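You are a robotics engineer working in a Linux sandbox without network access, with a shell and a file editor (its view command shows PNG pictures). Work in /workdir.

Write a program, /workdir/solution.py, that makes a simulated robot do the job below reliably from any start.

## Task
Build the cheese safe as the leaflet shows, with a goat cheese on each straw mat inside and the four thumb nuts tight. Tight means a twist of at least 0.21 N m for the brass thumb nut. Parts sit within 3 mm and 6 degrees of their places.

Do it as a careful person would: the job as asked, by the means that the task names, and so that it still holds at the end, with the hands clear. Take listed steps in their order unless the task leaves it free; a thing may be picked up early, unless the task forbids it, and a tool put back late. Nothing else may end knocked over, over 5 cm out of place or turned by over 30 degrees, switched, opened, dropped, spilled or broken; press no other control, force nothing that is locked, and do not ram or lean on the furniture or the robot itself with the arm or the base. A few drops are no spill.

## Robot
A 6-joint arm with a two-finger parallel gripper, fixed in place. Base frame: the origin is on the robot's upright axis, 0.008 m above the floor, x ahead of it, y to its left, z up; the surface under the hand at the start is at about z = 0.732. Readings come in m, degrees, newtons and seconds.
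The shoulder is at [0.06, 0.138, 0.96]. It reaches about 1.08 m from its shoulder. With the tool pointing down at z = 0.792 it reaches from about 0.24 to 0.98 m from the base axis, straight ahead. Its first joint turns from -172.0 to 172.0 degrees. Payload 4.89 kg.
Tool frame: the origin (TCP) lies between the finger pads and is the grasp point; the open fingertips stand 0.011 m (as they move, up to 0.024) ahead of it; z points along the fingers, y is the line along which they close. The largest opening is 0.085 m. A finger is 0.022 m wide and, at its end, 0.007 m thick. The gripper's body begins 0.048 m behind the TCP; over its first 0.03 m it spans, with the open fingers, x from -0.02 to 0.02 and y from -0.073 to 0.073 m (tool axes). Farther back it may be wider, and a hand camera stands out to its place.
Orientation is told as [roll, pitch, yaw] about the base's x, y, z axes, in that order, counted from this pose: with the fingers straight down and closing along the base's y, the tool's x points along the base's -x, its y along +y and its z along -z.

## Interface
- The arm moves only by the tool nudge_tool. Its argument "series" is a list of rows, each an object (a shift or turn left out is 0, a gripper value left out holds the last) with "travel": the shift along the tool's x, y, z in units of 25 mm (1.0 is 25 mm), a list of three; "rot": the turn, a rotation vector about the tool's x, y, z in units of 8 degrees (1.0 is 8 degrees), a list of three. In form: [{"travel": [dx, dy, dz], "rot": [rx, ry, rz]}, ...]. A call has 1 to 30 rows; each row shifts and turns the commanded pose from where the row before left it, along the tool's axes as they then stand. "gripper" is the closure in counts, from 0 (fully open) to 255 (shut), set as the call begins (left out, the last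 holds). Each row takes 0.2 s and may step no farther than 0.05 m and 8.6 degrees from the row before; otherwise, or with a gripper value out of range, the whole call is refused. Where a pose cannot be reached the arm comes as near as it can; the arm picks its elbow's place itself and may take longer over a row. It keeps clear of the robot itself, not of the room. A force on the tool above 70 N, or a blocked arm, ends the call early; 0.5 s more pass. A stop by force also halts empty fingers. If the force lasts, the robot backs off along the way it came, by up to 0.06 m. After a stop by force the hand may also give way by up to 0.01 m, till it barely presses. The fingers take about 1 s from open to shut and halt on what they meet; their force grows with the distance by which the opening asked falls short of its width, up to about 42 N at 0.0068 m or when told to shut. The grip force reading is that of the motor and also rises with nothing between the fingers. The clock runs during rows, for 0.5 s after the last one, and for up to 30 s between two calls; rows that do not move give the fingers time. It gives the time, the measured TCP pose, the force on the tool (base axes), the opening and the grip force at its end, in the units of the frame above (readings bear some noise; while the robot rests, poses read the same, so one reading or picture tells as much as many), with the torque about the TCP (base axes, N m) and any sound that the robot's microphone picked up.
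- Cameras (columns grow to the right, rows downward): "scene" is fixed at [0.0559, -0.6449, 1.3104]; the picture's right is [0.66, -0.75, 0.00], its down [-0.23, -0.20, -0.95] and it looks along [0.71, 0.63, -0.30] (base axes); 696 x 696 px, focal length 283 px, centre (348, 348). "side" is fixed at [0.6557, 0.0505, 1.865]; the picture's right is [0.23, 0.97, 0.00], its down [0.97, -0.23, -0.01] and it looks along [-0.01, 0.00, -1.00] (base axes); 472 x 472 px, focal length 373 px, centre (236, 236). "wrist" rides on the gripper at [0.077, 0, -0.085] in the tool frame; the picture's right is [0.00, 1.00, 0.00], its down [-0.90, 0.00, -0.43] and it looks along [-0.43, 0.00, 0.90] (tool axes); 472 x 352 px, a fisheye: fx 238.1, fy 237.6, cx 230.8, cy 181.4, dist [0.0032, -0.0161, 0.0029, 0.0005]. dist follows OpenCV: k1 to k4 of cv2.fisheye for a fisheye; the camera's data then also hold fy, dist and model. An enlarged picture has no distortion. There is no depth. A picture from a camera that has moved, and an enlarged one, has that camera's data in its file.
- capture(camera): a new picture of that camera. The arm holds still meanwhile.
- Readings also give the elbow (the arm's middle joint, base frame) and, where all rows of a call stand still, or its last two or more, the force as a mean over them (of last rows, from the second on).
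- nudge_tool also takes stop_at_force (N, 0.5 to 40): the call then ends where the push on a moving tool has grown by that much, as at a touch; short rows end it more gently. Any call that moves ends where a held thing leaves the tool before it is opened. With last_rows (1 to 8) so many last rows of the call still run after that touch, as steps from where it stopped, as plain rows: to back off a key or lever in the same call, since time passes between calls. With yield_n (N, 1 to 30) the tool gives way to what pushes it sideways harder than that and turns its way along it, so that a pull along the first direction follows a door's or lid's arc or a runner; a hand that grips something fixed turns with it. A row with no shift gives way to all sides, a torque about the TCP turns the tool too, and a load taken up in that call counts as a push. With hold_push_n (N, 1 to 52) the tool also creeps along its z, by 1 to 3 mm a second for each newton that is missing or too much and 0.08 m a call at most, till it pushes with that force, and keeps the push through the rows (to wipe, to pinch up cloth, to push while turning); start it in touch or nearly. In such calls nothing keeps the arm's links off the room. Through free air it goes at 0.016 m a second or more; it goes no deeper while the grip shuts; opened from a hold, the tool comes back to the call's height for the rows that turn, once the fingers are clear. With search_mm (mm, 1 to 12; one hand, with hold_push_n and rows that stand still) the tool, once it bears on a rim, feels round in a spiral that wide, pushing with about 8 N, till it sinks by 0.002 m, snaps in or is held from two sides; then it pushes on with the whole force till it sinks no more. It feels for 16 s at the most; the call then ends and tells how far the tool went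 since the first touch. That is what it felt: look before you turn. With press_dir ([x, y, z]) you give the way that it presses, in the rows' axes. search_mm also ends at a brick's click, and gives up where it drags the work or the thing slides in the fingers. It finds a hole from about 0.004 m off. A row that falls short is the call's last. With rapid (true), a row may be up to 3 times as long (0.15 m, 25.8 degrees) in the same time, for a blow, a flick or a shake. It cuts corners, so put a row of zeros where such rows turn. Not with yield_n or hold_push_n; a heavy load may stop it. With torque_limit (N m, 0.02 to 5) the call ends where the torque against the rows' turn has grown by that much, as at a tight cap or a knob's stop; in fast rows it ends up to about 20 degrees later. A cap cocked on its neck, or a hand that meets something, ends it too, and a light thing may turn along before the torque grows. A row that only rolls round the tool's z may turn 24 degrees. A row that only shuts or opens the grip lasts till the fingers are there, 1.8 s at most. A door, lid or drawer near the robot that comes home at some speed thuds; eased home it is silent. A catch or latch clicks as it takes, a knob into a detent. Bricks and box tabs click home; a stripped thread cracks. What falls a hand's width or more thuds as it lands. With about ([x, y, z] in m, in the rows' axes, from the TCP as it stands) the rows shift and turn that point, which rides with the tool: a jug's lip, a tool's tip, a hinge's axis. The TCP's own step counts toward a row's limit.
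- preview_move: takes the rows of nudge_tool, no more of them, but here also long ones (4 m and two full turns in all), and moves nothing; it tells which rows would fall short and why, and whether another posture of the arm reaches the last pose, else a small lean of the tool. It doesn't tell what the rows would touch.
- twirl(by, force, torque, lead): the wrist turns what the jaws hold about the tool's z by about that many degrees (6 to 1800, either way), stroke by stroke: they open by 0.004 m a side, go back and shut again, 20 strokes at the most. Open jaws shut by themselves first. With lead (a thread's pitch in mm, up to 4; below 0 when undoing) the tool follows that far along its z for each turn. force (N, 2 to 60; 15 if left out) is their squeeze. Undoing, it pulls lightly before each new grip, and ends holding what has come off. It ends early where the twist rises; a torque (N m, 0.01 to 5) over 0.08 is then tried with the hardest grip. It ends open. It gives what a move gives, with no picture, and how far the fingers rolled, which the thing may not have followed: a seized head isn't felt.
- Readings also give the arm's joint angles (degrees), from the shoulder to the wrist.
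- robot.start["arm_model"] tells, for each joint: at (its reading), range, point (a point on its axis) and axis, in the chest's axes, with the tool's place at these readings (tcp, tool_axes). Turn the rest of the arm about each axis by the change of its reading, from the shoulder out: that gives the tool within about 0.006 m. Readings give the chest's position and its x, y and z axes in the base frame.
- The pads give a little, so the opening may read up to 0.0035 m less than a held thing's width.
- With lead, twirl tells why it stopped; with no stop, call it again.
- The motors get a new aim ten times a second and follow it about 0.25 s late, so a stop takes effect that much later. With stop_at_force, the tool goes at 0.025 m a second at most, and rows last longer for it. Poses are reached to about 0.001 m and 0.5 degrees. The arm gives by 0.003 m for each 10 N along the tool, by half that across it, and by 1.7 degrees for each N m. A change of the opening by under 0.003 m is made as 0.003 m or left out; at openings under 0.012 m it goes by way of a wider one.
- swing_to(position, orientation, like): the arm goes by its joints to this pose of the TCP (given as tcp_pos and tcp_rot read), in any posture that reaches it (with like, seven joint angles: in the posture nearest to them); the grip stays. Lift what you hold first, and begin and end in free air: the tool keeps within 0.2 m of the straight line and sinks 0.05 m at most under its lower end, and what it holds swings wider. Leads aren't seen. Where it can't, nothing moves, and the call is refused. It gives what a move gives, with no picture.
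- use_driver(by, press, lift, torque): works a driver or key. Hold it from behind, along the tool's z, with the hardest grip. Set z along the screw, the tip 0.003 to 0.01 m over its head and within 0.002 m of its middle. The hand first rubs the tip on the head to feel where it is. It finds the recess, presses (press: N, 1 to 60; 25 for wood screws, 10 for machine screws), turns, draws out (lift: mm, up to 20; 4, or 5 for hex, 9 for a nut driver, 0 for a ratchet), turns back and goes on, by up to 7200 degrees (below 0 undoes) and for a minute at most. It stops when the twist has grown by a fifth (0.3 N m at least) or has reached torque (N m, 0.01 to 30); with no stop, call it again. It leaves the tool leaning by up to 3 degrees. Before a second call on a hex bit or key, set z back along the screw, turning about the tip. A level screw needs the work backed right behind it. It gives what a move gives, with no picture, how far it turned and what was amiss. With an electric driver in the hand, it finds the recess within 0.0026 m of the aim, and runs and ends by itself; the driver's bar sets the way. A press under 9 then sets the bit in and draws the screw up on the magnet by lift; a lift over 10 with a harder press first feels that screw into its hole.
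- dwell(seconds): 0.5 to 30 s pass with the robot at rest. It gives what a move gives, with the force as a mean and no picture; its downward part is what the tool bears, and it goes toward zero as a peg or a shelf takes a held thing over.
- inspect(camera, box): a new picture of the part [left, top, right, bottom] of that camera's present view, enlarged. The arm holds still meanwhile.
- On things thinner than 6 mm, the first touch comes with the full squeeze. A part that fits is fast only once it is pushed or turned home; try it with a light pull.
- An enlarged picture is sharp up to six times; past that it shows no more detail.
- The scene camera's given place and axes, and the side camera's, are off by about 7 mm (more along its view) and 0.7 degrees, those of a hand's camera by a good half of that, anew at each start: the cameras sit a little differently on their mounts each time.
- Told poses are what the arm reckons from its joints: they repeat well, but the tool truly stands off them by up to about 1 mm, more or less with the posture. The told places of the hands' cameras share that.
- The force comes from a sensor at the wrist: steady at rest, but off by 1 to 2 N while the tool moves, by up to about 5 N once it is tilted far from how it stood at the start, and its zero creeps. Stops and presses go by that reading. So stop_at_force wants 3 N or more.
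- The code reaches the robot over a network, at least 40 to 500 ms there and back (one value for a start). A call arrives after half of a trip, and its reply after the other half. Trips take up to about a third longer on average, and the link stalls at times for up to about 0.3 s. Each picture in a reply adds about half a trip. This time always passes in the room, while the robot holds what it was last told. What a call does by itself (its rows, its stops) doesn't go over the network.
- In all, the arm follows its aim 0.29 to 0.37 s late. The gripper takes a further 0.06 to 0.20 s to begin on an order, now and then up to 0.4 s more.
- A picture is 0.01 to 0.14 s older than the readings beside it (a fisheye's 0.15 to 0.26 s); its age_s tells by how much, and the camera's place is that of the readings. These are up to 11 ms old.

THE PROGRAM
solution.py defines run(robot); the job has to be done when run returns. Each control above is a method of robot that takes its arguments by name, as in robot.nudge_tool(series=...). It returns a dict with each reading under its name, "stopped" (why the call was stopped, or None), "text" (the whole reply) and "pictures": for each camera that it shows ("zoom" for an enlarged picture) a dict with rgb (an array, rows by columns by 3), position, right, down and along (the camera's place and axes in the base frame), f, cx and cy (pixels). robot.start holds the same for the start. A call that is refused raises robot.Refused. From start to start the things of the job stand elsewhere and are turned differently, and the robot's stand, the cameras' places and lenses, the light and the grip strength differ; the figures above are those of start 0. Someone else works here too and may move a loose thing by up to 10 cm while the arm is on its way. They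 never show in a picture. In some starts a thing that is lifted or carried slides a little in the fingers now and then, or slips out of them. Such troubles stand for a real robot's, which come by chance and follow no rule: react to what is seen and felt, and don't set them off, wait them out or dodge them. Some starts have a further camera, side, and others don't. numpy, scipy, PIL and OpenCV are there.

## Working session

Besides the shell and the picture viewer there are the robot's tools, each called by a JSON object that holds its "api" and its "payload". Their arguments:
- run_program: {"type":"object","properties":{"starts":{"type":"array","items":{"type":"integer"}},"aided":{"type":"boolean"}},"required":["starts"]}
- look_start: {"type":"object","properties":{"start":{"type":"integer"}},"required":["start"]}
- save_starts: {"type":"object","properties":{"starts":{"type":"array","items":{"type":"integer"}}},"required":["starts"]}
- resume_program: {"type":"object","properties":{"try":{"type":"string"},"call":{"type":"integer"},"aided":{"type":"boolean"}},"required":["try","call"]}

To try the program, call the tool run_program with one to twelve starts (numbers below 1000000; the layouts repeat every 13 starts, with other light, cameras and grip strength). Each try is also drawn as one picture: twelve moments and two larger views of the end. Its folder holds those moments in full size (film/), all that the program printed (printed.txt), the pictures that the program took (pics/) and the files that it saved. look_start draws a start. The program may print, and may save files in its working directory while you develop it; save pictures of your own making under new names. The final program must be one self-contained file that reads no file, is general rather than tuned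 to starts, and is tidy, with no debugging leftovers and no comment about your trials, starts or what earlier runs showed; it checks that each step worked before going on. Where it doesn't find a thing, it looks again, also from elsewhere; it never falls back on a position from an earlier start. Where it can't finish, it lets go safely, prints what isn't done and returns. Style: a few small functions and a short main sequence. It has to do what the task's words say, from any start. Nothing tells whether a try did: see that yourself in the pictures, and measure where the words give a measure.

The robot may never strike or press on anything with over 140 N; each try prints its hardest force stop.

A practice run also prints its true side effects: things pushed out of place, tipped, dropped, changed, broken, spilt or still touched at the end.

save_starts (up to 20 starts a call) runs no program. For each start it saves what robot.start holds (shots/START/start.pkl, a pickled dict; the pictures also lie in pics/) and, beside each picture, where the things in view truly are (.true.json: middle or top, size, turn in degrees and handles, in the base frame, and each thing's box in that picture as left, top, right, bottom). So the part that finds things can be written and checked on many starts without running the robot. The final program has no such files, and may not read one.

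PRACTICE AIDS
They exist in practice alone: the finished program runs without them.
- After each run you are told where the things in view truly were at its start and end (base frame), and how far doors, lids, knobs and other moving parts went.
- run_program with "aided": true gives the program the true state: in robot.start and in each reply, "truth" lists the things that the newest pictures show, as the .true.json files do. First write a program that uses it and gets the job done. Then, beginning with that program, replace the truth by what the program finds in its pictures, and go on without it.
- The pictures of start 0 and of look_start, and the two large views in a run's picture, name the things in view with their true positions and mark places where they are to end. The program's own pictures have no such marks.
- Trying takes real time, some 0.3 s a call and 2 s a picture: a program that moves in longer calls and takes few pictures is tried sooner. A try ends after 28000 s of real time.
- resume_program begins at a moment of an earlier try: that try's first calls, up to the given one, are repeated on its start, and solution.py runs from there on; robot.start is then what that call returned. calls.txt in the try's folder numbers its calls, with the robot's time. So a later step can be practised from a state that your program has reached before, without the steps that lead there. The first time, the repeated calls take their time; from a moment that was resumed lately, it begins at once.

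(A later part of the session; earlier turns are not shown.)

```bash
cd /workdir && ls && wc -l src/*.py && cat src/a_arm.py src/b_shapes.py
```

```text
__pycache__
ba0.py
build.sh
drops.py
ed.py
lay.py
lib0.py
meas.py
meas2.py
meas3.py
mkres.py
mont.py
off.py
ov.py
ovc.py
pics
rec.py
rec.sh
runs
shots
show.sh
solution.py
src
src_v1
src_v2
src_v3
start0
t_base.py
t_dm.py
t_dn.py
t_plan.py
t_plan2.py
t_plan3.py
t_q.py
t_q2.py
t_r.py
t_rod.py
t_s.py
t_s2.py
t_sl.py
t_spot.py
vis0.py
x9.pkl
   235 src/a_arm.py
   226 src/b_shapes.py
   157 src/c_camera.py
   127 src/d_spot.py
    21 src/dev_head.py
   287 src/e_bench.py
   487 src/f_work.py
     2 src/h_all.py
   392 src/old_core.py
     2 src/x_cfg.py
    29 src/x_drop.py
    10 src/x_hand.py
    11 src/x_mesh.py
    20 src/x_panel.py
    22 src/x_probe.py
    18 src/x_q.py
    18 src/x_slip.py
     9 src/x_state.py
    23 src/x_survey.py
    60 src/z_dev.py
  2156 total
"""Builds the cheese safe: cheeses, posts, short panels, long panels, roof, thumb nuts.

Everything is measured in enlarged pictures of the wrist camera, by fitting the parts' outlines
to their edges. Poses are 4 x 4 frames in metres. A part's frame lies in the middle of its top
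face. Shapes are given in kit millimetres, whose true length is measured on the base.
"""
from dataclasses import dataclass
from functools import lru_cache, partial
from itertools import product
from typing import Callable

import cv2
import numpy as np
from scipy import ndimage
from scipy.spatial import ConvexHull
from scipy.spatial.transform import Rotation


class Trouble(Exception):
    """A step did not work."""


class Dropped(Trouble):
    """What the hand held has left it."""


class Lost(Trouble):
    """A thing was looked for everywhere, in vain."""


# ---------------------------------------------------------------- frames

UP = np.array([0.0, 0.0, 1.0])
FINGERS_DOWN = np.diag([-1.0, 1.0, -1.0, 1.0])
norm, inv = np.linalg.norm, np.linalg.inv


def frame(x=0.0, y=0.0, z=0.0, roll=0.0, pitch=0.0, yaw=0.0):
    pose = np.eye(4)
    pose[:3, :3] = Rotation.from_euler("xyz", [roll, pitch, yaw], degrees=True).as_matrix()
    pose[:3, 3] = x, y, z
    return pose


def twist(shift, rotvec):
    pose = np.eye(4)
    pose[:3, :3] = cv2.Rodrigues(np.array(rotvec, float))[0]
    pose[:3, 3] = shift
    return pose


def apply(pose, points):
    return np.asarray(points) @ pose[:3, :3].T + pose[:3, 3]


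def unit(v):
    return v / (norm(v, axis=-1, keepdims=True) + 1e-12)


def raised(pose, height):
    return frame(z=height) @ pose


def yaw_of(pose):
    return np.degrees(np.arctan2(pose[1, 0], pose[0, 0]))


def turn_between(a, b):
    """The rotation vector from pose a to pose b, in a's axes and in degrees."""
    return Rotation.from_matrix(a[:3, :3].T @ b[:3, :3]).as_rotvec(degrees=True)


def gap(a, b):
    return norm(a[:3, 3] - b[:3, 3])


def level_gap(a, b):
    return norm(a[:2, 3] - b[:2, 3])


def lean_of(pose):
    return np.degrees(np.arccos(min(1.0, abs(pose[2, 2]))))


# ---------------------------------------------------------------- the arm

SHOULDER = np.array([0.06, 0.0, 0.96])
HAND_LENGTH, WRIST_LINK, WRIST_SIDE = 0.2423, 0.1, 0.1327
MAX_STRETCH, MAX_ROLL = 0.808, 165.0
MAX_OPENING = 0.085


def wrist_axes(position, axis):
    """The tool's axes with the last joint at zero, and the places of the three wrist joints."""
    wrist = position - HAND_LENGTH * axis
    x, y, _ = wrist - SHOULDER
    pan = np.arctan2(y, x) - np.arcsin(min(1.0, WRIST_SIDE / np.hypot(x, y)))
    side = np.array([-np.sin(pan), np.cos(pan), 0.0])
    link = unit(np.cross(axis, side))
    joints = np.cumsum([wrist, -WRIST_LINK * link, -WRIST_SIDE * side], axis=0)
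    return np.c_[-link, np.cross(link, axis), axis], joints


def posture(pose):
    """The arm's stretch (m) and the angle of its last joint (degrees) at a tool pose."""
    axes, joints = wrist_axes(pose[:3, 3], pose[:3, 2])
    x, y, _ = pose[:3, 0] @ axes
    return norm(joints[2] - SHOULDER), np.degrees(np.arctan2(y, x))


def tool_pose(position, axis=-UP, roll=0.0):
    pose = frame(*position)
    pose[:3, :3] = wrist_axes(pose[:3, 3], axis)[0]
    return pose @ frame(yaw=roll)


def reachable(pose):
    stretch, roll = posture(pose)
    joints = wrist_axes(pose[:3, 3], pose[:3, 2])[1]
    sideways = abs(unit(joints[1] - joints[2]) @ pose[:3, 2])
    return 0.2 < stretch <= MAX_STRETCH and abs(roll) <= MAX_ROLL and sideways < 0.93


def within_reach(pose, pivot=None):
    """The pose, leant about a pivot as far as the arm needs in order to reach it."""
    pivot = pose[:3, 3] if pivot is None else pivot
    lean = twist(pivot, 0.01 * unit(np.cross(pivot - SHOULDER, UP))) @ frame(*-pivot)
    for _ in range(90):
        if posture(pose)[0] <= MAX_STRETCH + 0.003:
            break
        pose = lean @ pose
    return pose


def way_between(a, b, count):
    """Poses on a straight line along which the last joint turns evenly, clear of its ends."""
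    rolls = np.linspace(posture(a)[1], posture(b)[1], count + 1)
    way = [within_reach(tool_pose(mix[:3, 3], unit(mix[:3, 2]), roll))
           for mix, roll in zip(np.linspace(a, b, count + 1), rolls)]
    return [a] + way[1:-1] + [b]


def rows_between(a, b, step):
    count = int(gap(a, b) / step) + 1
    count = max(count, int(abs(posture(b)[1] - posture(a)[1]) / 12) + 1)
    while True:
        way = way_between(a, b, count)
        rows = [{"travel": ((inv(p) @ q)[:3, 3] / 0.025).tolist(),
                 "rot": (turn_between(p, q) / 8).tolist()} for p, q in zip(way, way[1:])]
        if max(norm(row["rot"]) for row in rows) <= 1.05 or count > 200:
            return rows
        count += 1 + count // 8


def backed(tool, distance):
    """The tool drawn off along its pads, as nearly upward as may be."""
    way = unit(UP - tool[2, 1] * tool[:3, 1] - 0.2 * tool[:3, 2])
    return frame(*distance * way) @ tool


def fingertip(opening):
    """How far the fingertips stand ahead of the TCP."""
    return np.sqrt(0.0572 ** 2 - (opening / 2 - 0.006) ** 2) - 0.033


@lru_cache
def hand_balls(opening):
    """Balls (centre, radius) that fill the fingers, knuckles, palm, body, cable box and camera."""
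    tip, pad = 1000 * fingertip(opening), 500 * opening
    blocks = (((-7.5, -2.5, 2.5, 7.5), (pad + 3.5,), tip - np.arange(3.5, 40, 5), 3.7),
              ((-7, 7), (pad + 12,), (tip - 45,), 13), ((-7, 7), (33 + pad / 1.4,), (-72, -55), 14),
              ((0,), (0, 22), (-68, -90), 22), ((0,), (0,), (-120, -150, -180), 42),
              ((-45,), (8,), (-93, -112), 16), ((58, 83), (0,), (-100,), 22))
    return np.array([(x, side * y, z, radius) for *grid, radius in blocks
                     for x, y, z in product(*grid) for side in (1, -1)]) / 1000


def arm_balls(tool, opening):
    """The centres and radii of balls that fill the hand and the wrist at a pose."""
    hand, joints = hand_balls(opening), wrist_axes(tool[:3, 3], tool[:3, 2])[1]
    return np.r_[apply(tool, hand[:, :3]), joints], np.r_[hand[:, 3], [0.065] * 3]


class Arm:
    """Moves the tool and keeps the newest readings."""

    def __init__(self, robot):
        self.robot = robot
        self.note(robot.start)

    def note(self, reply):
        self.pose = frame(*reply["tcp_pos"], *reply["tcp_rot"]) @ FINGERS_DOWN
        self.force, self.moment = np.array(reply["force"]), np.array(reply["moment"])
        self.opening, self.squeeze = reply["grip_width"], reply["gripper_force"]
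        if "left the tool" in (reply.get("stopped") or ""):
            raise Dropped("a part slipped out of the fingers")
        return reply

    def move(self, *poses, step=0.04, **options):
        """Goes through the poses and comes to rest. Tells whether nothing stopped it."""
        way = (self.pose,) + poses
        rows = [row for a, b in zip(way, way[1:]) for row in rows_between(a, b, step) + [{}]]
        rows.append({})
        for first in range(0, len(rows), 30):
            reply = self.note(self.robot.nudge_tool(series=rows[first:first + 30], **options))
            if reply["stopped"]:
                return False
        return True

    def travel(self, goal, height):
        """Goes to a pose by way of the free air above a height."""
        ends = [within_reach(raised(p, max(0.0, height - p[2, 3]))) for p in (self.pose, goal)]
        if not self.move(*ends, goal) or gap(self.pose, goal) > 0.02:
            raise Trouble("the arm was stopped on its way")

    def edge_toward(self, goal, tip):
        """A damped step that brings a point of the tool's frame toward its place at the goal.

        The joints stick and slip, so the tool's lean is left as it is."""
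        here, there = apply(self.pose, tip), apply(goal, tip)
        yaw = self.pose[2, :3] @ turn_between(self.pose, goal)
        aim = here + (there - here) * [0.7, 0.7, 1.0]
        self.move(frame(*aim, yaw=0.7 * yaw) @ frame(*-here) @ self.pose, step=0.003)

    def lower(self, depth, step, force):
        """Feels its way straight down. Tells whether it got there without a touch."""
        before = self.force[2]
        free = self.move(raised(self.pose, -depth), step=step, stop_at_force=force)
        return free and self.force[2] - before < force

    def jaws(self, opening):
        counts = int(np.clip(round(255 * (1 - opening / MAX_OPENING)), 0, 255))
        self.note(self.robot.nudge_tool(series=[{}], gripper=counts))


# ---------------------------------------------------------------- the parts' shapes
# An outline is an array of edge points with their tangents, as seen from a point `eye`.
# The tangents keep the part on their left.

CORNERS = np.array([[1, 1], [-1, 1], [-1, -1], [1, -1]])
RODS = CORNERS * [85.0, 65.0]
SLAB, ROD_TOP, MAT_X, MAT_RADIUS = 18.0, 129.5, 38.0, 30.9
POST_HEIGHT, PANEL_HEIGHT, BAR, RACK_FLOOR, ROOF_THICKNESS = 110.0, 109.0, 15.0, 8.0, 10.0
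ROOF_TOP = POST_HEIGHT + ROOF_THICKNESS
POST_SECTION = np.array([[-13, -13], [13, -13], [13, -3.65], [7, -3.65], [7, 3.65], [13, 3.65],
                         [13, 13], [3.65, 13], [3.65, 7], [-3.65, 7], [-3.65, 13], [-13, 13]])
CHEESE_RINGS = (0, 21.0), (-2.5, 23.4), (-16, 25.15), (-29.5, 23.4), (-32, 21.0)


def circle(centre, radius, count=32):
    """A disc's edge or, with a radius below zero, a hole's."""
    angle = np.linspace(0, 2 * np.pi, count, endpoint=False)
    out = np.c_[np.cos(angle), np.sin(angle), np.zeros(count)]
    return np.c_[centre + radius * out, np.cross(UP, out)]


def line(a, b, count=8):
    along = np.subtract(b, a)
    shares = np.arange(1, count + 1)[:, None] / (count + 1)
    return np.hstack([a + shares * along, 0 * shares + unit(along)])


def sides(corners):
    return zip(corners, np.roll(corners, -1, axis=0))


def rounded(edges, radius, eye):
    """The silhouette of round bars that run along the edges."""
    out = unit(np.cross(edges[:, 3:], eye - edges[:, :3]))
    return np.c_[edges[:, :3] + radius * out, edges[:, 3:]]


def facing(edges, eye):
    """How squarely the wall under each level edge faces the eye, from -1 to 1."""
    return (unit(eye - edges[:, :3]) * np.cross(edges[:, 3:], UP)).sum(1)


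def prism(corners, top, foot, eye):
    """The end of an upright prism that faces the eye, and the outer walls that do."""
    edges, grazing = [], 0.08 * norm(eye - foot * UP)
    count = int(top - foot) // (12 if norm(eye[:2]) < 2 * abs(eye[2]) else 6)
    for a, b in sides(corners):
        out = unit(np.array([b[1] - a[1], a[0] - b[0]]))
        outer = ((corners - a) @ out < 0.01).all()
        shown = outer and (eye[:2] - a) @ out > grazing
        for z, rise in ((top, eye[2] - top), (foot, foot - eye[2])):
            if shown or rise > 2 * grazing:
                edges.append(line([*a, z], [*b, z], int(1.7 * np.sqrt(norm(b - a)))))
        if shown:
            edges += [line([*c, top], [*c, foot], count) for c in (a, b)]
    return np.vstack(edges)


def bore(radius, foot, eye):
    """The mouth of a hole along z, if the eye looks into one."""
    return [circle(z * UP, -radius, 20) for z, way in ((0, 1), (foot, -1))
            if way * unit(eye - z * UP)[2] > 0.5]


def drum(radius, top, foot, eye):
    """The rims and flanks of a drum. Seen end on, only the near rim counts."""
    oblique = norm(eye[:2]) > 0.5 * norm(eye)
    edges = [rounded(line(a * UP, b * UP, int(top - foot) // 2), radius, eye)
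             for a, b in ((top, foot), (foot, top)) if oblique]
    for z, shown in ((top, eye[2] > top), (foot, eye[2] < foot)):
        rim = circle(z * UP, radius, int(3.3 * radius))
        edges.append(rim[shown | oblique & (facing(rim, eye) > 0)])
    return np.vstack(edges)


def slab_outline(eye):
    rim = np.vstack([line([*a, -2], [*b, -2], 40) for a, b in sides(CORNERS * [106, 86])])
    return rounded(rim[facing(rim, eye) < -0.01], 2.0, eye)


def slab_and_mats(eye):
    mats = [circle([x, 0, 0], -MAT_RADIUS, 48) for x in (-MAT_X, MAT_X)]
    return np.vstack([slab_outline(eye)] + mats)


def base_outline(eye):
    rods = [rounded(line([*rod, a], [*rod, b]), 2.85, eye)
            for rod in RODS for a, b in ((20, 120), (120, 20))]
    return np.vstack([slab_and_mats(eye)] + rods)


def rod_outline(eye):
    """The bevelled tip of a rod, from above."""
    rim = circle([0, 0, -1], 3.0, 36)
    return np.vstack([circle([0, 0, 0], 2.0, 36), rim[facing(rim, eye) < 0.03]])


def cheese_outline(eye):
    rings = np.vstack([circle([0, 0, z], radius, 64)[:, :3] for z, radius in CHEESE_RINGS])
    ahead = unit(-eye)
    right = unit(np.cross(ahead, np.eye(3)[np.argmin(abs(ahead))]))
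    rays = (rings - eye) @ np.c_[right, np.cross(right, ahead), ahead]
    hull = ConvexHull(rays[:, :2] / rays[:, 2:])
    loop = np.r_[hull.vertices, hull.vertices[0]]
    run = np.r_[0, np.cumsum(norm(np.diff(hull.points[loop], axis=0), axis=1))]
    share, index = np.modf(np.interp(np.arange(64) / 64 * run[-1], run, np.arange(len(run))))
    starts, ends = rings[loop[index.astype(int)]], rings[loop[index.astype(int) + 1]]
    return np.c_[starts + share[:, None] * (ends - starts), unit(ends - starts)]


def post_outline(eye):
    return np.vstack([prism(POST_SECTION, 0, -POST_HEIGHT, eye), *bore(3.62, -POST_HEIGHT, eye)])


def panel_outline(length, eye):
    """The frame and, where the eye looks well onto its face, the window in it."""
    edges = [prism(CORNERS * [length / 2, 3.0], 0, -PANEL_HEIGHT, eye)]
    middle, face = -PANEL_HEIGHT / 2 * UP, np.array([0, np.sign(eye[1]), 0])
    if unit(eye - middle) @ face > 0.4:
        halves = [[face[1] * (length / 2 - BAR), 0, 0], [0, 0, PANEL_HEIGHT / 2 - BAR]]
        for a, b in sides(middle + CORNERS @ halves):
            hidden = (eye - a) @ (2 * middle - a - b) < 0
            edges.append(line(a + 3 * hidden * face, b + 3 * hidden * face, 12))
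    return np.vstack(edges)


def roof_outline(eye):
    return np.vstack([prism(CORNERS * [104, 84], 0, -ROOF_THICKNESS, eye)]
                     + [circle([*rod, 0], -3.9, 12) for rod in RODS])


def nut_outline(eye):
    """The head, what shows of the boss under it, and the bore where the eye looks into it."""
    boss = drum(8.5, -12, -17, eye)
    rays = eye - boss[:, :3]
    beside_head = boss[:, :2] + rays[:, :2] * (-12 - boss[:, 2:3]) / np.maximum(rays[:, 2:], 1e-6)
    return np.vstack([drum(12.85, 0, -12, eye), boss[norm(beside_head, axis=1) > 12.85],
                      *bore(3.3, -17, eye)])


def slate_outline(eye):
    return prism(CORNERS * [80, 39], 0, -7, eye)


@dataclass(frozen=True)
class Kind:
    name: str
    outline: Callable
    size: tuple
    symmetry: int               # it looks the same after so many degrees about its z
    flip: tuple = ()            # z and yaw of the frame from which it is gripped upside down
    pinches: tuple = ()         # where to grip it, best first: how far toward the camera, and z
    width: float = 0.0          # between the pads
    entry: float = 0.0          # how high above its place it meets its rod or grooves
    floor: float = 0.0          # how high above the table it is laid out
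    tint: tuple = (-1, 3, -1)   # a mix of red, green and blue in which it outshines the table


ROUND = 30
BASE = Kind("base", slab_and_mats, (216, 176, SLAB), 180, tint=(0, 0, 1))
ROD = Kind("rod", rod_outline, (6, 6, ROD_TOP), ROUND)
HANDLE = Kind("roof handle", None, (80, 14, 30), 180)
SLOT = Kind("slot of the panel stand", None, (130, 40, 26), 180)
SLATE = Kind("cheese slate", slate_outline, (168, 86, 7), 180, tint=(-2, 0, 1))
CHEESE = Kind("cheese", cheese_outline, (50.3, 50.3, 32), ROUND, (-32, 0), ((0, -12),), 50.3)
POST = Kind("post", post_outline, (26, 26, POST_HEIGHT), 360, (-POST_HEIGHT, 90),
            ((0, -20), (0, -6), (0, -37), (0, -55)), 26, ROD_TOP)
PANELS = SHORT_PANEL, LONG_PANEL = [
    Kind(name, partial(panel_outline, 2 * half), (2 * half, 6, PANEL_HEIGHT), 180,
         (-PANEL_HEIGHT, 0), ((half - 52, -14),), 6, POST_HEIGHT, RACK_FLOOR)
    for name, half in (("short panel", 57.25), ("long panel", 77.25))]
ROOF = Kind("roof", roof_outline, (208, 168, ROOF_THICKNESS), 180, (), ((0, 18),), 13.5,
            ROD_TOP - POST_HEIGHT)
NUT = Kind("thumb nut", nut_outline, (25.7, 25.7, 17), ROUND, (-12, 0), ((0, 0), (0, -6)), 25.4,
           ROD_TOP - ROOF_TOP)


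@dataclass(eq=False)
class Part:
    kind: Kind
    pose: np.ndarray
    astray: bool = False    # it does not stand the way that parts are laid out

    def corners(self, mm):
        box = np.array(list(product((-0.5, 0.5), (-0.5, 0.5), (0, -1))))
        return apply(self.pose, box * self.kind.size * mm)

    def middle(self, mm):
        return self.corners(mm).mean(0)

    def top(self, mm):
        return self.corners(mm)[:, 2].max()


def ranger(parts, mm):
    """A function that tells how far each of some points is from each part's box or drum."""
    halves = np.reshape([part.kind.size for part in parts], (-1, 1, 3)) * mm / 2
    middles = np.reshape([part.middle(mm) for part in parts], (-1, 1, 3))
    axes = np.reshape([part.pose[:3, :3] for part in parts], (-1, 3, 3))
    drums = [part.kind.symmetry == ROUND for part in parts]

    def ranges(points):
        local = abs((points - middles) @ axes)
        local[drums, :, :2] = norm(local[drums, :, :2], axis=2, keepdims=True) * [1, 0]
        return norm(np.maximum(local - halves, 0), axis=2)

    return ranges


@dataclass
class Seat:
    """Where a part belongs on the base (x, y, z, yaw), and the corners that it is set by."""
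    kind: Kind
    place: tuple
    corners: tuple


POST_SEATS = [Seat(POST, (*RODS[k], POST_HEIGHT, 180 + 90 * k), (k - 2, k)) for k in range(4)]
SEATS = ([Seat(CHEESE, (side * MAT_X, 0, CHEESE.size[2] + 1), (0, 2)) for side in (1, -1)]
         + POST_SEATS
         + [Seat(kind, (*(RODS[k] + RODS[k - 1]) / 2, PANEL_HEIGHT, 90 + 90 * k), (k - 1, k))
            for kind, k in ((SHORT_PANEL, 0), (SHORT_PANEL, 2), (LONG_PANEL, 1), (LONG_PANEL, 3))]
         + [Seat(ROOF, (0, 0, ROOF_TOP), (0, 1, 2, 3))]
         + [Seat(NUT, (*RODS[k], ROOF_TOP + NUT.size[2]), (k,)) for k in range(4)])
```

```bash
cd /workdir && cat src/f_work.py
```

```text
# ---------------------------------------------------------------- choosing a grip

ROOM, LITTLE_ROOM = 0.014, 0.008    # how much wider than a part the jaws open


@dataclass
class Grip:
    tool: np.ndarray        # where the tool takes the part
    in_hand: np.ndarray     # the part's pose in the tool's frame
    width: float
    room: float
    cost: float
    levered: np.ndarray = None      # where the tool is once it has levered a panel up


def twins(kind, pose):
    """The poses that a part can be turned to about its z without a change."""
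    return [pose @ frame(yaw=turn) for turn in range(0, 360, kind.symmetry)]


def holds(kind, mm, for_seat):
    """The tool's poses in the frame of a part that it grips, each with its lean."""
    most = {NUT: 0, POST: 30}.get(kind, 45) if for_seat else 90
    for (x, z), lean, yaw in product(kind.pinches[:1] if for_seat else kind.pinches,
                                     range(-most, most + 1, 5 if for_seat else 15),
                                     range(0, 360, 90 if kind is POST else 360)):
        yield (frame(yaw=yaw) @ FINGERS_DOWN @ frame(x * mm, 0, -z * mm, pitch=lean)
               @ frame(z=0.011 - fingertip(kind.width * mm))), abs(lean)


def upright_grips(part, mm, for_seat):
    """Grips for a part as it is laid out. A panel can rock a little in its slot."""
    kind, foot = part.kind, frame(z=-part.kind.size[2] * mm)
    for pose, (hold, lean) in product(twins(kind, part.pose), holds(kind, mm, for_seat)):
        for rock in (0, -1.5, 1.5, -3, 3) if kind in PANELS else (0,):
            yield Grip(pose @ foot @ frame(roll=rock) @ inv(foot) @ hold, inv(hold),
                       kind.width * mm, ROOM, lean + 4 * abs(rock))


def either_end(kind, mm):
    if not kind.flip:
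        return [np.eye(4)]
    return [np.eye(4), frame(z=kind.flip[0] * mm, roll=180, yaw=kind.flip[1])]


def fallen_grips(part, mm, for_seat):
    """Grips for a part that lies anyhow: from either end, and less deep near the ground."""
    kind, pose = part.kind, part.pose
    if kind in PANELS and not for_seat:
        yield from edge_grips(part, mm)
        return
    flips = either_end(kind, mm)[:1 if for_seat and kind is NUT else 2]
    shorts = (0, 4, 7) if for_seat or kind.symmetry == ROUND else (0, 4, 9, 15)
    if kind.symmetry == ROUND:
        pose = pose @ frame(yaw=np.degrees(np.arctan2(pose[2, 1], pose[2, 0])))
    for twin, flip, (hold, lean), short in product(twins(kind, pose), flips,
                                                   holds(kind, mm, for_seat), shorts):
        tool = twin @ flip @ hold @ frame(z=-short / 1000)
        yield Grip(tool, inv(tool) @ (twin if kind is NUT else twin @ flip), kind.width * mm,
                   LITTLE_ROOM, lean / 2 + lean_of(tool) / 2 + 3 * short)


def edge_grips(part, mm):
    """Grips for a fallen panel by an edge or a corner. The hand may slant against it: then one
    finger reaches under the edge, and the shutting jaws lever the panel up about its far end."""
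    length, thickness, height = np.array(part.kind.size) * mm
    rims = [FINGERS_DOWN @ frame(side * (length / 2 - inward), 0, down, pitch=-side * lean)
            for inward, down, lean in ((0.052, 0, 0), (0.02, 0, 0), (0, 0, 45), (0, 0.02, 90),
                                       (0, height / 2, 90)) for side in (1, -1)]
    for twin, flip, rim in product(twins(part.kind, part.pose), either_end(part.kind, mm), rims):
        beside, _, inward = apply(inv(rim), -height / 2 * UP)
        edge = twin @ flip @ rim
        for slant, depth in product((0, 20, -20, 35, -35, 48, -48, 60, -60), (0.008, 0.013, 0.02)):
            sine, side = np.sin(np.radians(abs(slant))), np.sign(slant) / 2
            width = (thickness + depth * sine) / np.sqrt(1 - sine ** 2)
            tool = (edge @ frame(y=-side * thickness, roll=slant)
                    @ frame(y=side * width, z=depth - fingertip(width)))
            shut = frame(z=depth - fingertip(thickness))
            levered = edge @ frame(z=2 * inward, roll=slant) @ frame(z=-2 * inward) @ shut
            cost = abs(slant) + lean_of(tool) / 2 + 0.5 / depth + 600 * abs(beside) + 1000 * inward
            yield Grip(tool, inv(rim @ shut), width, LITTLE_ROOM, cost - 75, levered)


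def awkwardness(bench, ranges, tool, lift, opening):
    """A cost that grows as the hand comes near to things or to the end of its roll, and as the
    wrist sinks behind the parts, where nothing was measured."""
    if tool[2, 2] > 0.05 or not (reachable(tool) and reachable(backed(tool, lift))):
        return np.inf
    centres, radii = arm_balls(tool, opening)
    gaps = (np.r_[ranges(centres), [centres[:, 2] - bench.table()]] - radii).min(1)
    crowding = (30 * np.exp(-np.maximum(gaps, -0.02) / 0.006) + 500 * (gaps < 0.0005)).sum()
    behind = (centres[-3:] - bench.base[:3, 3]) @ [1, 0, -1] - 0.05
    return crowding + 2000 * max(0.0, *behind) + (posture(tool)[1] / 100) ** 2


def clears_palm(kind, grip, mm):
    balls = hand_balls(grip.width)
    palm = balls[balls[:, 3] > 0.015]
    return (ranger([Part(kind, grip.in_hand)], mm)(palm[:, :3]) > palm[:, 3] + 0.003).all()


def choose_grip(bench, part, grips, goals, lift, limit):
    """The handiest of some grips and goals (poses with costs) for a part, after their cost."""
    best, ranges = (limit, None, None), bench.ranges(but=part)
    for grip in grips:
        grip.cost += awkwardness(bench, ranges, grip.tool, 0.03, grip.width + grip.room)
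        grip.cost += 60 * sum(gap(tool, grip.tool) < 0.01 and norm(turn_between(tool, grip.tool)) < 20
                              for tool in bench.failed_grips)
    grips = [grip for grip in grips if grip.cost < limit and clears_palm(part.kind, grip, bench.mm)]
    for grip, (goal, cost) in product(sorted(grips, key=lambda grip: grip.cost)[:250], goals):
        if grip.cost + cost < best[0]:
            tool = goal @ inv(grip.in_hand)
            cost += grip.cost + awkwardness(bench, ranges, tool, lift, grip.width + ROOM)
            best = min(best, (cost, grip, goal), key=lambda choice: choice[0])
    return best


def free_places(bench, part, lying=False):
    """Poses (with costs) for a part on the bare table, amid the places where parts were."""
    size, ranges, places = np.array(part.kind.size) * bench.mm, bench.ranges(but=part), []
    body = np.array(list(product(np.linspace(-0.5, 0.5, 5), repeat=3))) * size
    rim = ConvexHull(np.vstack([home.corners(bench.mm)[:, :2] for home in bench.laid_out])).equations
    pairs = sorted(product(bench.laid_out, repeat=2), key=lambda ab: -gap(ab[0].pose, ab[1].pose))
    spots = [frame(*(a.pose + b.pose)[:2, 3] / 2, bench.table(), yaw=yaw_of(a.pose)) for a, b in pairs]
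    spots = {tuple(spot[:2, 3] // 0.07): spot for spot in spots}.values()
    attitudes = [frame(pitch=90) @ frame(yaw=90 * k) for k in range(4)] if lying else [np.eye(4)]
    for spot, yaw, attitude in product(spots, range(0, 360, 30), attitudes):
        middle = spot @ frame(z=abs(attitude[2, :3]) @ size / 2, yaw=yaw) @ attitude
        points = apply(middle, body)
        room = min(ranges(points).min(), 0.04 - (points[:, :2] @ rim[:, :2].T + rim[:, 2]).max())
        if room > 0.01:
            cost = (5 if lying else 1) / room + 100 * abs(norm(spot[:2, 3]) - 0.6)
            places.append((middle @ frame(z=size[2] / 2), cost + 30 * level_gap(spot, part.pose)))
    return sorted(places, key=lambda place: place[1])[:200]


def grips_for(bench, part, for_seat):
    """While a panel stands between the fingers, each finger has to keep to its face."""
    grips = (fallen_grips if part.astray else upright_grips)(part, bench.mm, for_seat)
    return [grip for grip in grips
            if not bench.held or grip.tool[:3, 1] @ bench.arm.pose[:3, 1] > 0.98]


def plan_grip(bench, part, seat):
    """A grip for a part, and where to put it down for a new grip if it cannot go to its seat.
    Only after vain tries may the hand brush against something."""
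    kind, limit = part.kind, min(700 + 350 * bench.tries(part), 1400)
    seated = [(pose, 0.0) for pose in twins(kind, bench.on_base(*seat.place))
              if not (kind is ROOF and bench.on_the_work(part))]
    cost, grip, _ = choose_grip(bench, part, grips_for(bench, part, True), seated,
                                kind.entry * bench.mm + 0.02, limit)
    best = cost, grip, None
    for lying, detour in ((False, 120), (True, 260)):
        if best[0] > detour and not (lying and kind is ROOF):
            goals = [(pose, cost + detour) for pose, cost in free_places(bench, part, lying)]
            choice = choose_grip(bench, part, grips_for(bench, part, False), goals, 0.03, best[0])
            best = choice if choice[1] else best
    if best[1] is None:
        raise Trouble(f"the {kind.name} cannot be reached")
    LOG(' plan', '%.0f' % best[0], _f(best[1].tool), _f(best[1].in_hand), '%.0f' % (1e3 * best[1].width), best[2] is not None and _f(best[2]))
    return best[1:]


# ---------------------------------------------------------------- taking and putting down

def look_again(bench, part, from_above):
    """Measures an upright part just before the grip. If it looks wrong, it counts as astray."""
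    kind, camera = part.kind, bench.camera
    views = [from_above, camera.snap(part.pose[:3, 3], 0.6 * kind.size[0] * bench.mm + 0.015)]
    pose, quality = camera.fit(views, kind.outline, part.pose, ANYHOW if kind in PANELS else LEVEL)
    pose, still = camera.fit(views[1:], kind.outline, pose, SHIFTED, 2)
    LOG(' take', kind.name, _f(pose), _f(inv(part.pose) @ pose), '%.2f %.2f' % (quality, still), TRUE(kind, pose))
    if still < 0.78:
        part.astray = still > 0.4
        raise Trouble(f"the {kind.name} is not as it seemed")
    return frame(*pose[:3, 3], yaw=yaw_of(pose)) if lean_of(pose) < 5 else pose


def take(bench, part, grip):
    arm, kind, tool = bench.arm, part.kind, grip.tool
    from_above = bench.camera.snap(part.pose[:3, 3], 0.6 * kind.size[0] * bench.mm + 0.015)
    arm.jaws(grip.width + grip.room)
    bench.travel(within_reach(backed(tool, 0.04)))
    if not part.astray:
        tool = look_again(bench, part, from_above) @ inv(part.pose) @ tool
    bench.failed_grips.append(tool)
    arm.move(backed(tool, 0.03))
    free = arm.move(tool, step=0.002 if part.astray else 0.005, stop_at_force=6)
    LOG(' down', free, _f(inv(tool) @ arm.pose), arm.force)
    if not free and gap(arm.pose, tool) > 0.003:
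        raise Trouble(f"the fingers met something beside the {kind.name}")
    shut_on(bench, part, grip, tool)
    bench.failed_grips.pop()
    bench.loose.remove(part)
    if grip.levered is not None:
        arm.move(grip.levered, step=0.005, stop_at_force=15)
        LOG(' levered', arm.opening, arm.force, TRUE(kind, arm.pose))


def shut_on(bench, part, grip, tool):
    arm, kind = bench.arm, part.kind
    arm.jaws(grip.width - 0.0025 if kind is CHEESE else 0.0)
    LOG(' shut', arm.opening, '%.4f' % grip.width, arm.squeeze, arm.force)
    if not kind.width * bench.mm - 0.004 < arm.opening < grip.width + 0.004:
        raise Dropped(f"the fingers missed the {kind.name}")
    missed_by = frame(*(inv(arm.pose) @ tool)[:3, 3] * [1, 0, 1])
    bench.held = Part(kind, missed_by @ grip.in_hand, part.astray)


def slide_to(bench, part, grip):
    """Changes the grip on a panel without leaving it, for it does not stand by itself."""
    arm = bench.arm
    shift, turn = (inv(arm.pose) @ grip.tool)[:3, 3], np.radians(turn_between(arm.pose, grip.tool))
    arm.jaws(grip.width + grip.room)
    arm.move(*[arm.pose @ twist(k / 3 * shift, k / 3 * turn) for k in (1, 2, 3)], step=0.005)
    shut_on(bench, part, grip, grip.tool)


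def fetch(bench, part, seat):
    """Takes a part. One that lies badly is first set on the table for a better grip.
    Tells whether it is in the hand, ready for its seat."""
    try:
        grip, stopover = plan_grip(bench, part, seat)
        take(bench, part, grip)
    except Trouble:
        bench.awkward.append(Part(part.kind, part.pose))
        raise
    for _ in range(4):
        if stopover is None:
            return True
        part = set_down(bench, stopover)
        if part.kind not in PANELS:
            bench.loose.append(part)
            let_go(bench)
            return False
        grip, stopover = plan_grip(bench, part, seat)
        slide_to(bench, part, grip)
    raise Trouble(f"no good grip on the {part.kind.name} was found")


def carry(bench, pose):
    """Lifts the held part gently and brings it to a pose."""
    bench.arm.move(raised(bench.arm.pose, 0.025), step=0.008)
    bench.travel(within_reach(pose @ inv(bench.held.pose)))


def let_go(bench):
    arm = bench.arm
    arm.jaws(min(arm.opening + 0.012, MAX_OPENING))
    bench.held = None
    arm.move(within_reach(backed(arm.pose, 0.04)), step=0.01)


def set_down(bench, goal):
    """Lowers the held part until it touches the ground at a pose. Gives it as it stands then."""
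    arm = bench.arm
    carry(bench, raised(goal, 0.045))
    bench.measure_held()
    arm.move(raised(goal, 0.025) @ inv(bench.held.pose))
    arm.lower(0.035, 0.001, 3.5)
    LOG('  put', WHERE(bench, goal))
    return Part(bench.held.kind, arm.pose @ bench.held.pose, astray=True)


# ---------------------------------------------------------------- seating parts

NUT_TORQUES = 0.3, 0.3, 0.3, 0.29, 0.27, 0.26, 0.25, 0.25, 0.24, 0.24    # N m; a weak grip slips


def sight_seat(bench, seat):
    """Measures where a part has to go: a panel goes by the grooves as its posts really stand."""
    bench.track_base(seat.corners)
    goal, grooves = bench.on_base(*seat.place), []
    if seat.kind not in PANELS:
        return goal
    for corner in reversed(seat.corners):
        post, _ = bench.sight(POST, bench.on_base(*POST_SEATS[corner].place))
        both = apply(post, np.eye(3)[:2] * 10 * bench.mm)
        grooves.append(min(apply(inv(goal), both), key=norm))
    (x, y, _), (dx, dy, _) = np.mean(grooves, 0), grooves[0] - grooves[1]
    LOG('  grooves %.2f %.2f %.2f span %.2f' % (x * 1e3, y * 1e3, np.degrees(dy / dx), dx / bench.mm))
    return goal @ frame(x, y, yaw=np.degrees(dy / dx))


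def height_over(bench, goal):
    """How far the held part's foot is above where it would be at a pose."""
    foot = [0, 0, -bench.held.kind.size[2] * bench.mm]
    return (apply(bench.arm.pose @ bench.held.pose, foot) - apply(goal, foot))[2]


def line_up(bench, goal, *heights):
    """Brings the held part's foot over its place, with a correction at each of some heights."""
    foot = bench.held.corners(bench.mm)[1::2].mean(0)
    for height in heights:
        bench.arm.edge_toward(raised(goal, height) @ inv(bench.held.pose), foot)


def feel_for_way(arm):
    down = (-UP @ arm.pose[:3, :3]).tolist()
    arm.note(arm.robot.nudge_tool(series=[{}], hold_push_n=8, search_mm=3, press_dir=down))


def thread_on(bench, goal, height):
    """Lowers the held part over its rods to a height. Where it catches, it feels for the way."""
    for slack in (0.0012, 0.002, 0.003, 0.003, 0.003):
        bench.arm.lower(height_over(bench, goal) - height + 0.006, 0.002, 8)
        LOG('  lower', WHERE(bench, goal))
        if height_over(bench, goal) < height + slack:
            return
        feel_for_way(bench.arm)
        LOG('  search', WHERE(bench, goal))
    raise Trouble(f"the {bench.held.kind.name} does not go over its rod")


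def seat_post(bench, goal):
    """Tips the post's foot inward to pass the brass angle, then outward against it."""
    arm = bench.arm
    thread_on(bench, goal, 0.018)
    top, grip = (inv(goal) @ arm.pose @ bench.held.pose)[:3, 3], inv(bench.held.pose)
    for yaw, tip in ((0, 0.75), (1.5, 0.9), (-1.5, 0.9), (0, 1.3), (3, 1.1), (-3, 1.1), (0, 0.4)):
        arm.move(goal @ frame(*top, roll=tip, pitch=-tip, yaw=yaw) @ grip)
        LOG('  in', WHERE(bench, goal))
        arm.lower(height_over(bench, goal) + 0.004, 0.001, 9)
        LOG('  lower', WHERE(bench, goal))
        if height_over(bench, goal) < 0.003:
            standing = raised(arm.pose @ bench.held.pose, 0.001)
            arm.move(standing @ frame(roll=-2 * tip, pitch=2 * tip) @ grip)
            LOG('  out', WHERE(bench, goal))
            return
    raise Trouble("the post does not pass its brass angle")


def seat_panel(bench, goal):
    """Tries the panel lightly on the grooves, a little beside each time, and slides it down."""
    arm, entry = bench.arm, POST_HEIGHT * bench.mm
    for attempt in range(1, 21):
        arm.lower(0.014, 0.0005, 3.5)
        LOG('  probe', attempt, WHERE(bench, goal))
        if height_over(bench, goal) < entry - 0.006:
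            arm.lower(height_over(bench, goal) + 0.008, 0.002, 9)
            LOG('  lower', WHERE(bench, goal))
            if height_over(bench, goal) < 0.008:
                return
        arm.move(raised(arm.pose, entry + 0.01 - height_over(bench, goal)), step=0.005)
        bench.measure_held()
        beside = apply(frame(yaw=137.5 * attempt), [0.0003 * np.sqrt(attempt), 0, 0])
        line_up(bench, goal @ frame(*beside), entry + 0.008, entry + 0.005)
    raise Trouble(f"the {bench.held.kind.name} does not go into its grooves")


def seat_part(bench, goal):
    """Carries the held part to its seat and lowers it until it rests there."""
    arm, kind, entry = bench.arm, bench.held.kind, bench.held.kind.entry * bench.mm
    goal = min(twins(kind, goal), key=lambda pose: awkwardness(
        bench, bench.ranges(), pose @ inv(bench.held.pose), entry, arm.opening + 0.01))
    carry(bench, raised(goal, entry + 0.022))
    if not bench.measure_held():
        raise Trouble(f"the {kind.name} is not seen in the hand")
    arm.move(raised(goal, entry + 0.01) @ inv(bench.held.pose))
    line_up(bench, goal, entry + 0.008, entry + 0.005)
    LOG('  line', WHERE(bench, goal))
    if kind is CHEESE:
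        arm.lower(0.01, 0.001, 3.5)
        LOG('  lower', WHERE(bench, goal))
    elif kind is POST:
        seat_post(bench, goal)
    elif kind in PANELS:
        seat_panel(bench, goal)
    else:
        thread_on(bench, goal, entry - 0.003 if kind is NUT else 0.0)


def tighten(bench):
    """Runs the nut down its thread until the wrist feels the torque."""
    arm, (x, y) = bench.arm, bench.arm.pose[:2, 3]
    bench.held = None
    for torque in NUT_TORQUES:
        reply = arm.note(arm.robot.twirl(by=1800, force=15, torque=torque, lead=1.0))
        LOG(' twirl', torque, reply["text"].split('\n')[12:], _f(arm.pose), TRUE(NUT, arm.pose))
        if reply["stopped"]:
            return "torque asked for" in reply["stopped"]
        if lean_of(arm.pose) > 1.5:
            arm.move(tool_pose([x, y, arm.pose[2, 3]], roll=posture(arm.pose)[1]))
    return False


def check_seated(bench, seat):
    """Looks whether a part sits in its place. If not, it counts as loose again."""
    goal = bench.on_base(*seat.place)
    pose, quality = bench.sight(seat.kind, goal)
    beside, above = {CHEESE: (0.0022, 0.005), ROOF: (0.008, 0.0025), NUT: (0.008, 0.002),
                     POST: (0.008, 0.0045)}.get(seat.kind, (0.006, 0.01))
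    part = Part(seat.kind, pose, astray=True)
    if (quality < 0.65 or level_gap(pose, goal) > beside
            or part.top(bench.mm) - Part(seat.kind, goal).top(bench.mm) > above):
        bench.done.remove(seat)
        bench.loose.append(part)
        raise Trouble(f"a {seat.kind.name} does not sit in its place")


def fill(bench, seat):
    """Fits a part in a seat or, if it lies badly for that, puts it down in a better way."""
    kind = seat.kind
    hidden = any(part.kind in (ROOF, NUT) and bench.on_the_work(part) for part in bench.loose)
    goal = bench.on_base(*seat.place) if hidden else sight_seat(bench, seat)
    part = bench.find(kind)
    if not fetch(bench, part, seat):
        return
    if not (kind is NUT and level_gap(part.pose, goal) < 0.005):
        seat_part(bench, goal)
    if kind is NUT and not tighten(bench):
        bench.loose.append(Part(NUT, goal, astray=True))
        raise Trouble("a thumb nut did not get tight")
    let_go(bench)
    bench.done.append(seat)
    check_seated(bench, seat)


def empty_slots(bench):
    return [(pose, 100 * norm(pose[:2, 3])) for home in bench.laid_out if home.kind in PANELS
            and all(level_gap(home.pose, part.pose) > 0.025 for part in bench.loose)
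            for pose in twins(home.kind, home.pose)]


def put_aside(bench):
    """Draws the held part out of wherever it is, and stands it on the table or in a slot."""
    arm, held, ranges = bench.arm, bench.held, bench.ranges()
    lift = max(0.0, bench.free_height([arm.pose]) - arm.pose[2, 3])
    arm.move(within_reach(raised(arm.pose, lift)), step=0.005)
    slots = empty_slots(bench) if held.kind in PANELS else []
    places = slots or free_places(bench, Part(held.kind, arm.pose @ held.pose))
    goal, _ = min(places, key=lambda place: place[1] + awkwardness(
        bench, ranges, place[0] @ inv(held.pose), 0.03, arm.opening + ROOM))
    set_down(bench, goal)
    if slots:
        thread_on(bench, goal, 0.003)
    bench.loose.append(Part(held.kind, goal, astray=True))
    let_go(bench)


def free_hand(bench, trouble):
    """Empties the hand after a trouble, and looks for what has fallen."""
    try:
        if bench.held and not isinstance(trouble, Dropped):
            put_aside(bench)
    except Trouble as further:
        print(f"Also, {further}.")
    lost, point = bench.held, bench.arm.pose[:3, 3]
    let_go(bench)
    if lost:
        bench.search(lost.kind, point)


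def build(bench):
    """Fills the seats in the leaflet's order. After a fall it looks after the cheeses again."""
    unchecked, tried = [], []
    while seat := next((seat for seat in SEATS if seat not in bench.done), None):
        if tried.count(seat) == 12:
            raise Trouble(f"the {seat.kind.name} could not be fitted")
        tried.append(seat)
        try:
            while unchecked and seat.kind is not NUT and not any(map(bench.on_the_work, bench.loose)):
                check_seated(bench, unchecked.pop())
            fill(bench, seat)
        except Lost:
            raise
        except Trouble as trouble:
            print(f"Trying again: {trouble}.")
            LOG('TROUBLE', trouble, seat.kind.name, _f(bench.arm.pose))
            if isinstance(trouble, Dropped):
                unchecked = [seat for seat in bench.done if seat.kind is CHEESE]
            free_hand(bench, trouble)


def run(robot):
    bench = Bench(Arm(robot))
    try:
        bench.measure_base()
        bench.survey({SLATE, *(seat.kind for seat in SEATS)})
        bench.laid_out = [Part(part.kind, part.pose) for part in bench.loose]
        build(bench)
    except Trouble as trouble:
        print(f"Giving up: {trouble}.")
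    missing = [seat.kind.name for seat in SEATS if seat not in bench.done]
    print(f"Not fitted: {', '.join(missing)}." if missing else "The cheese safe is built.")
```

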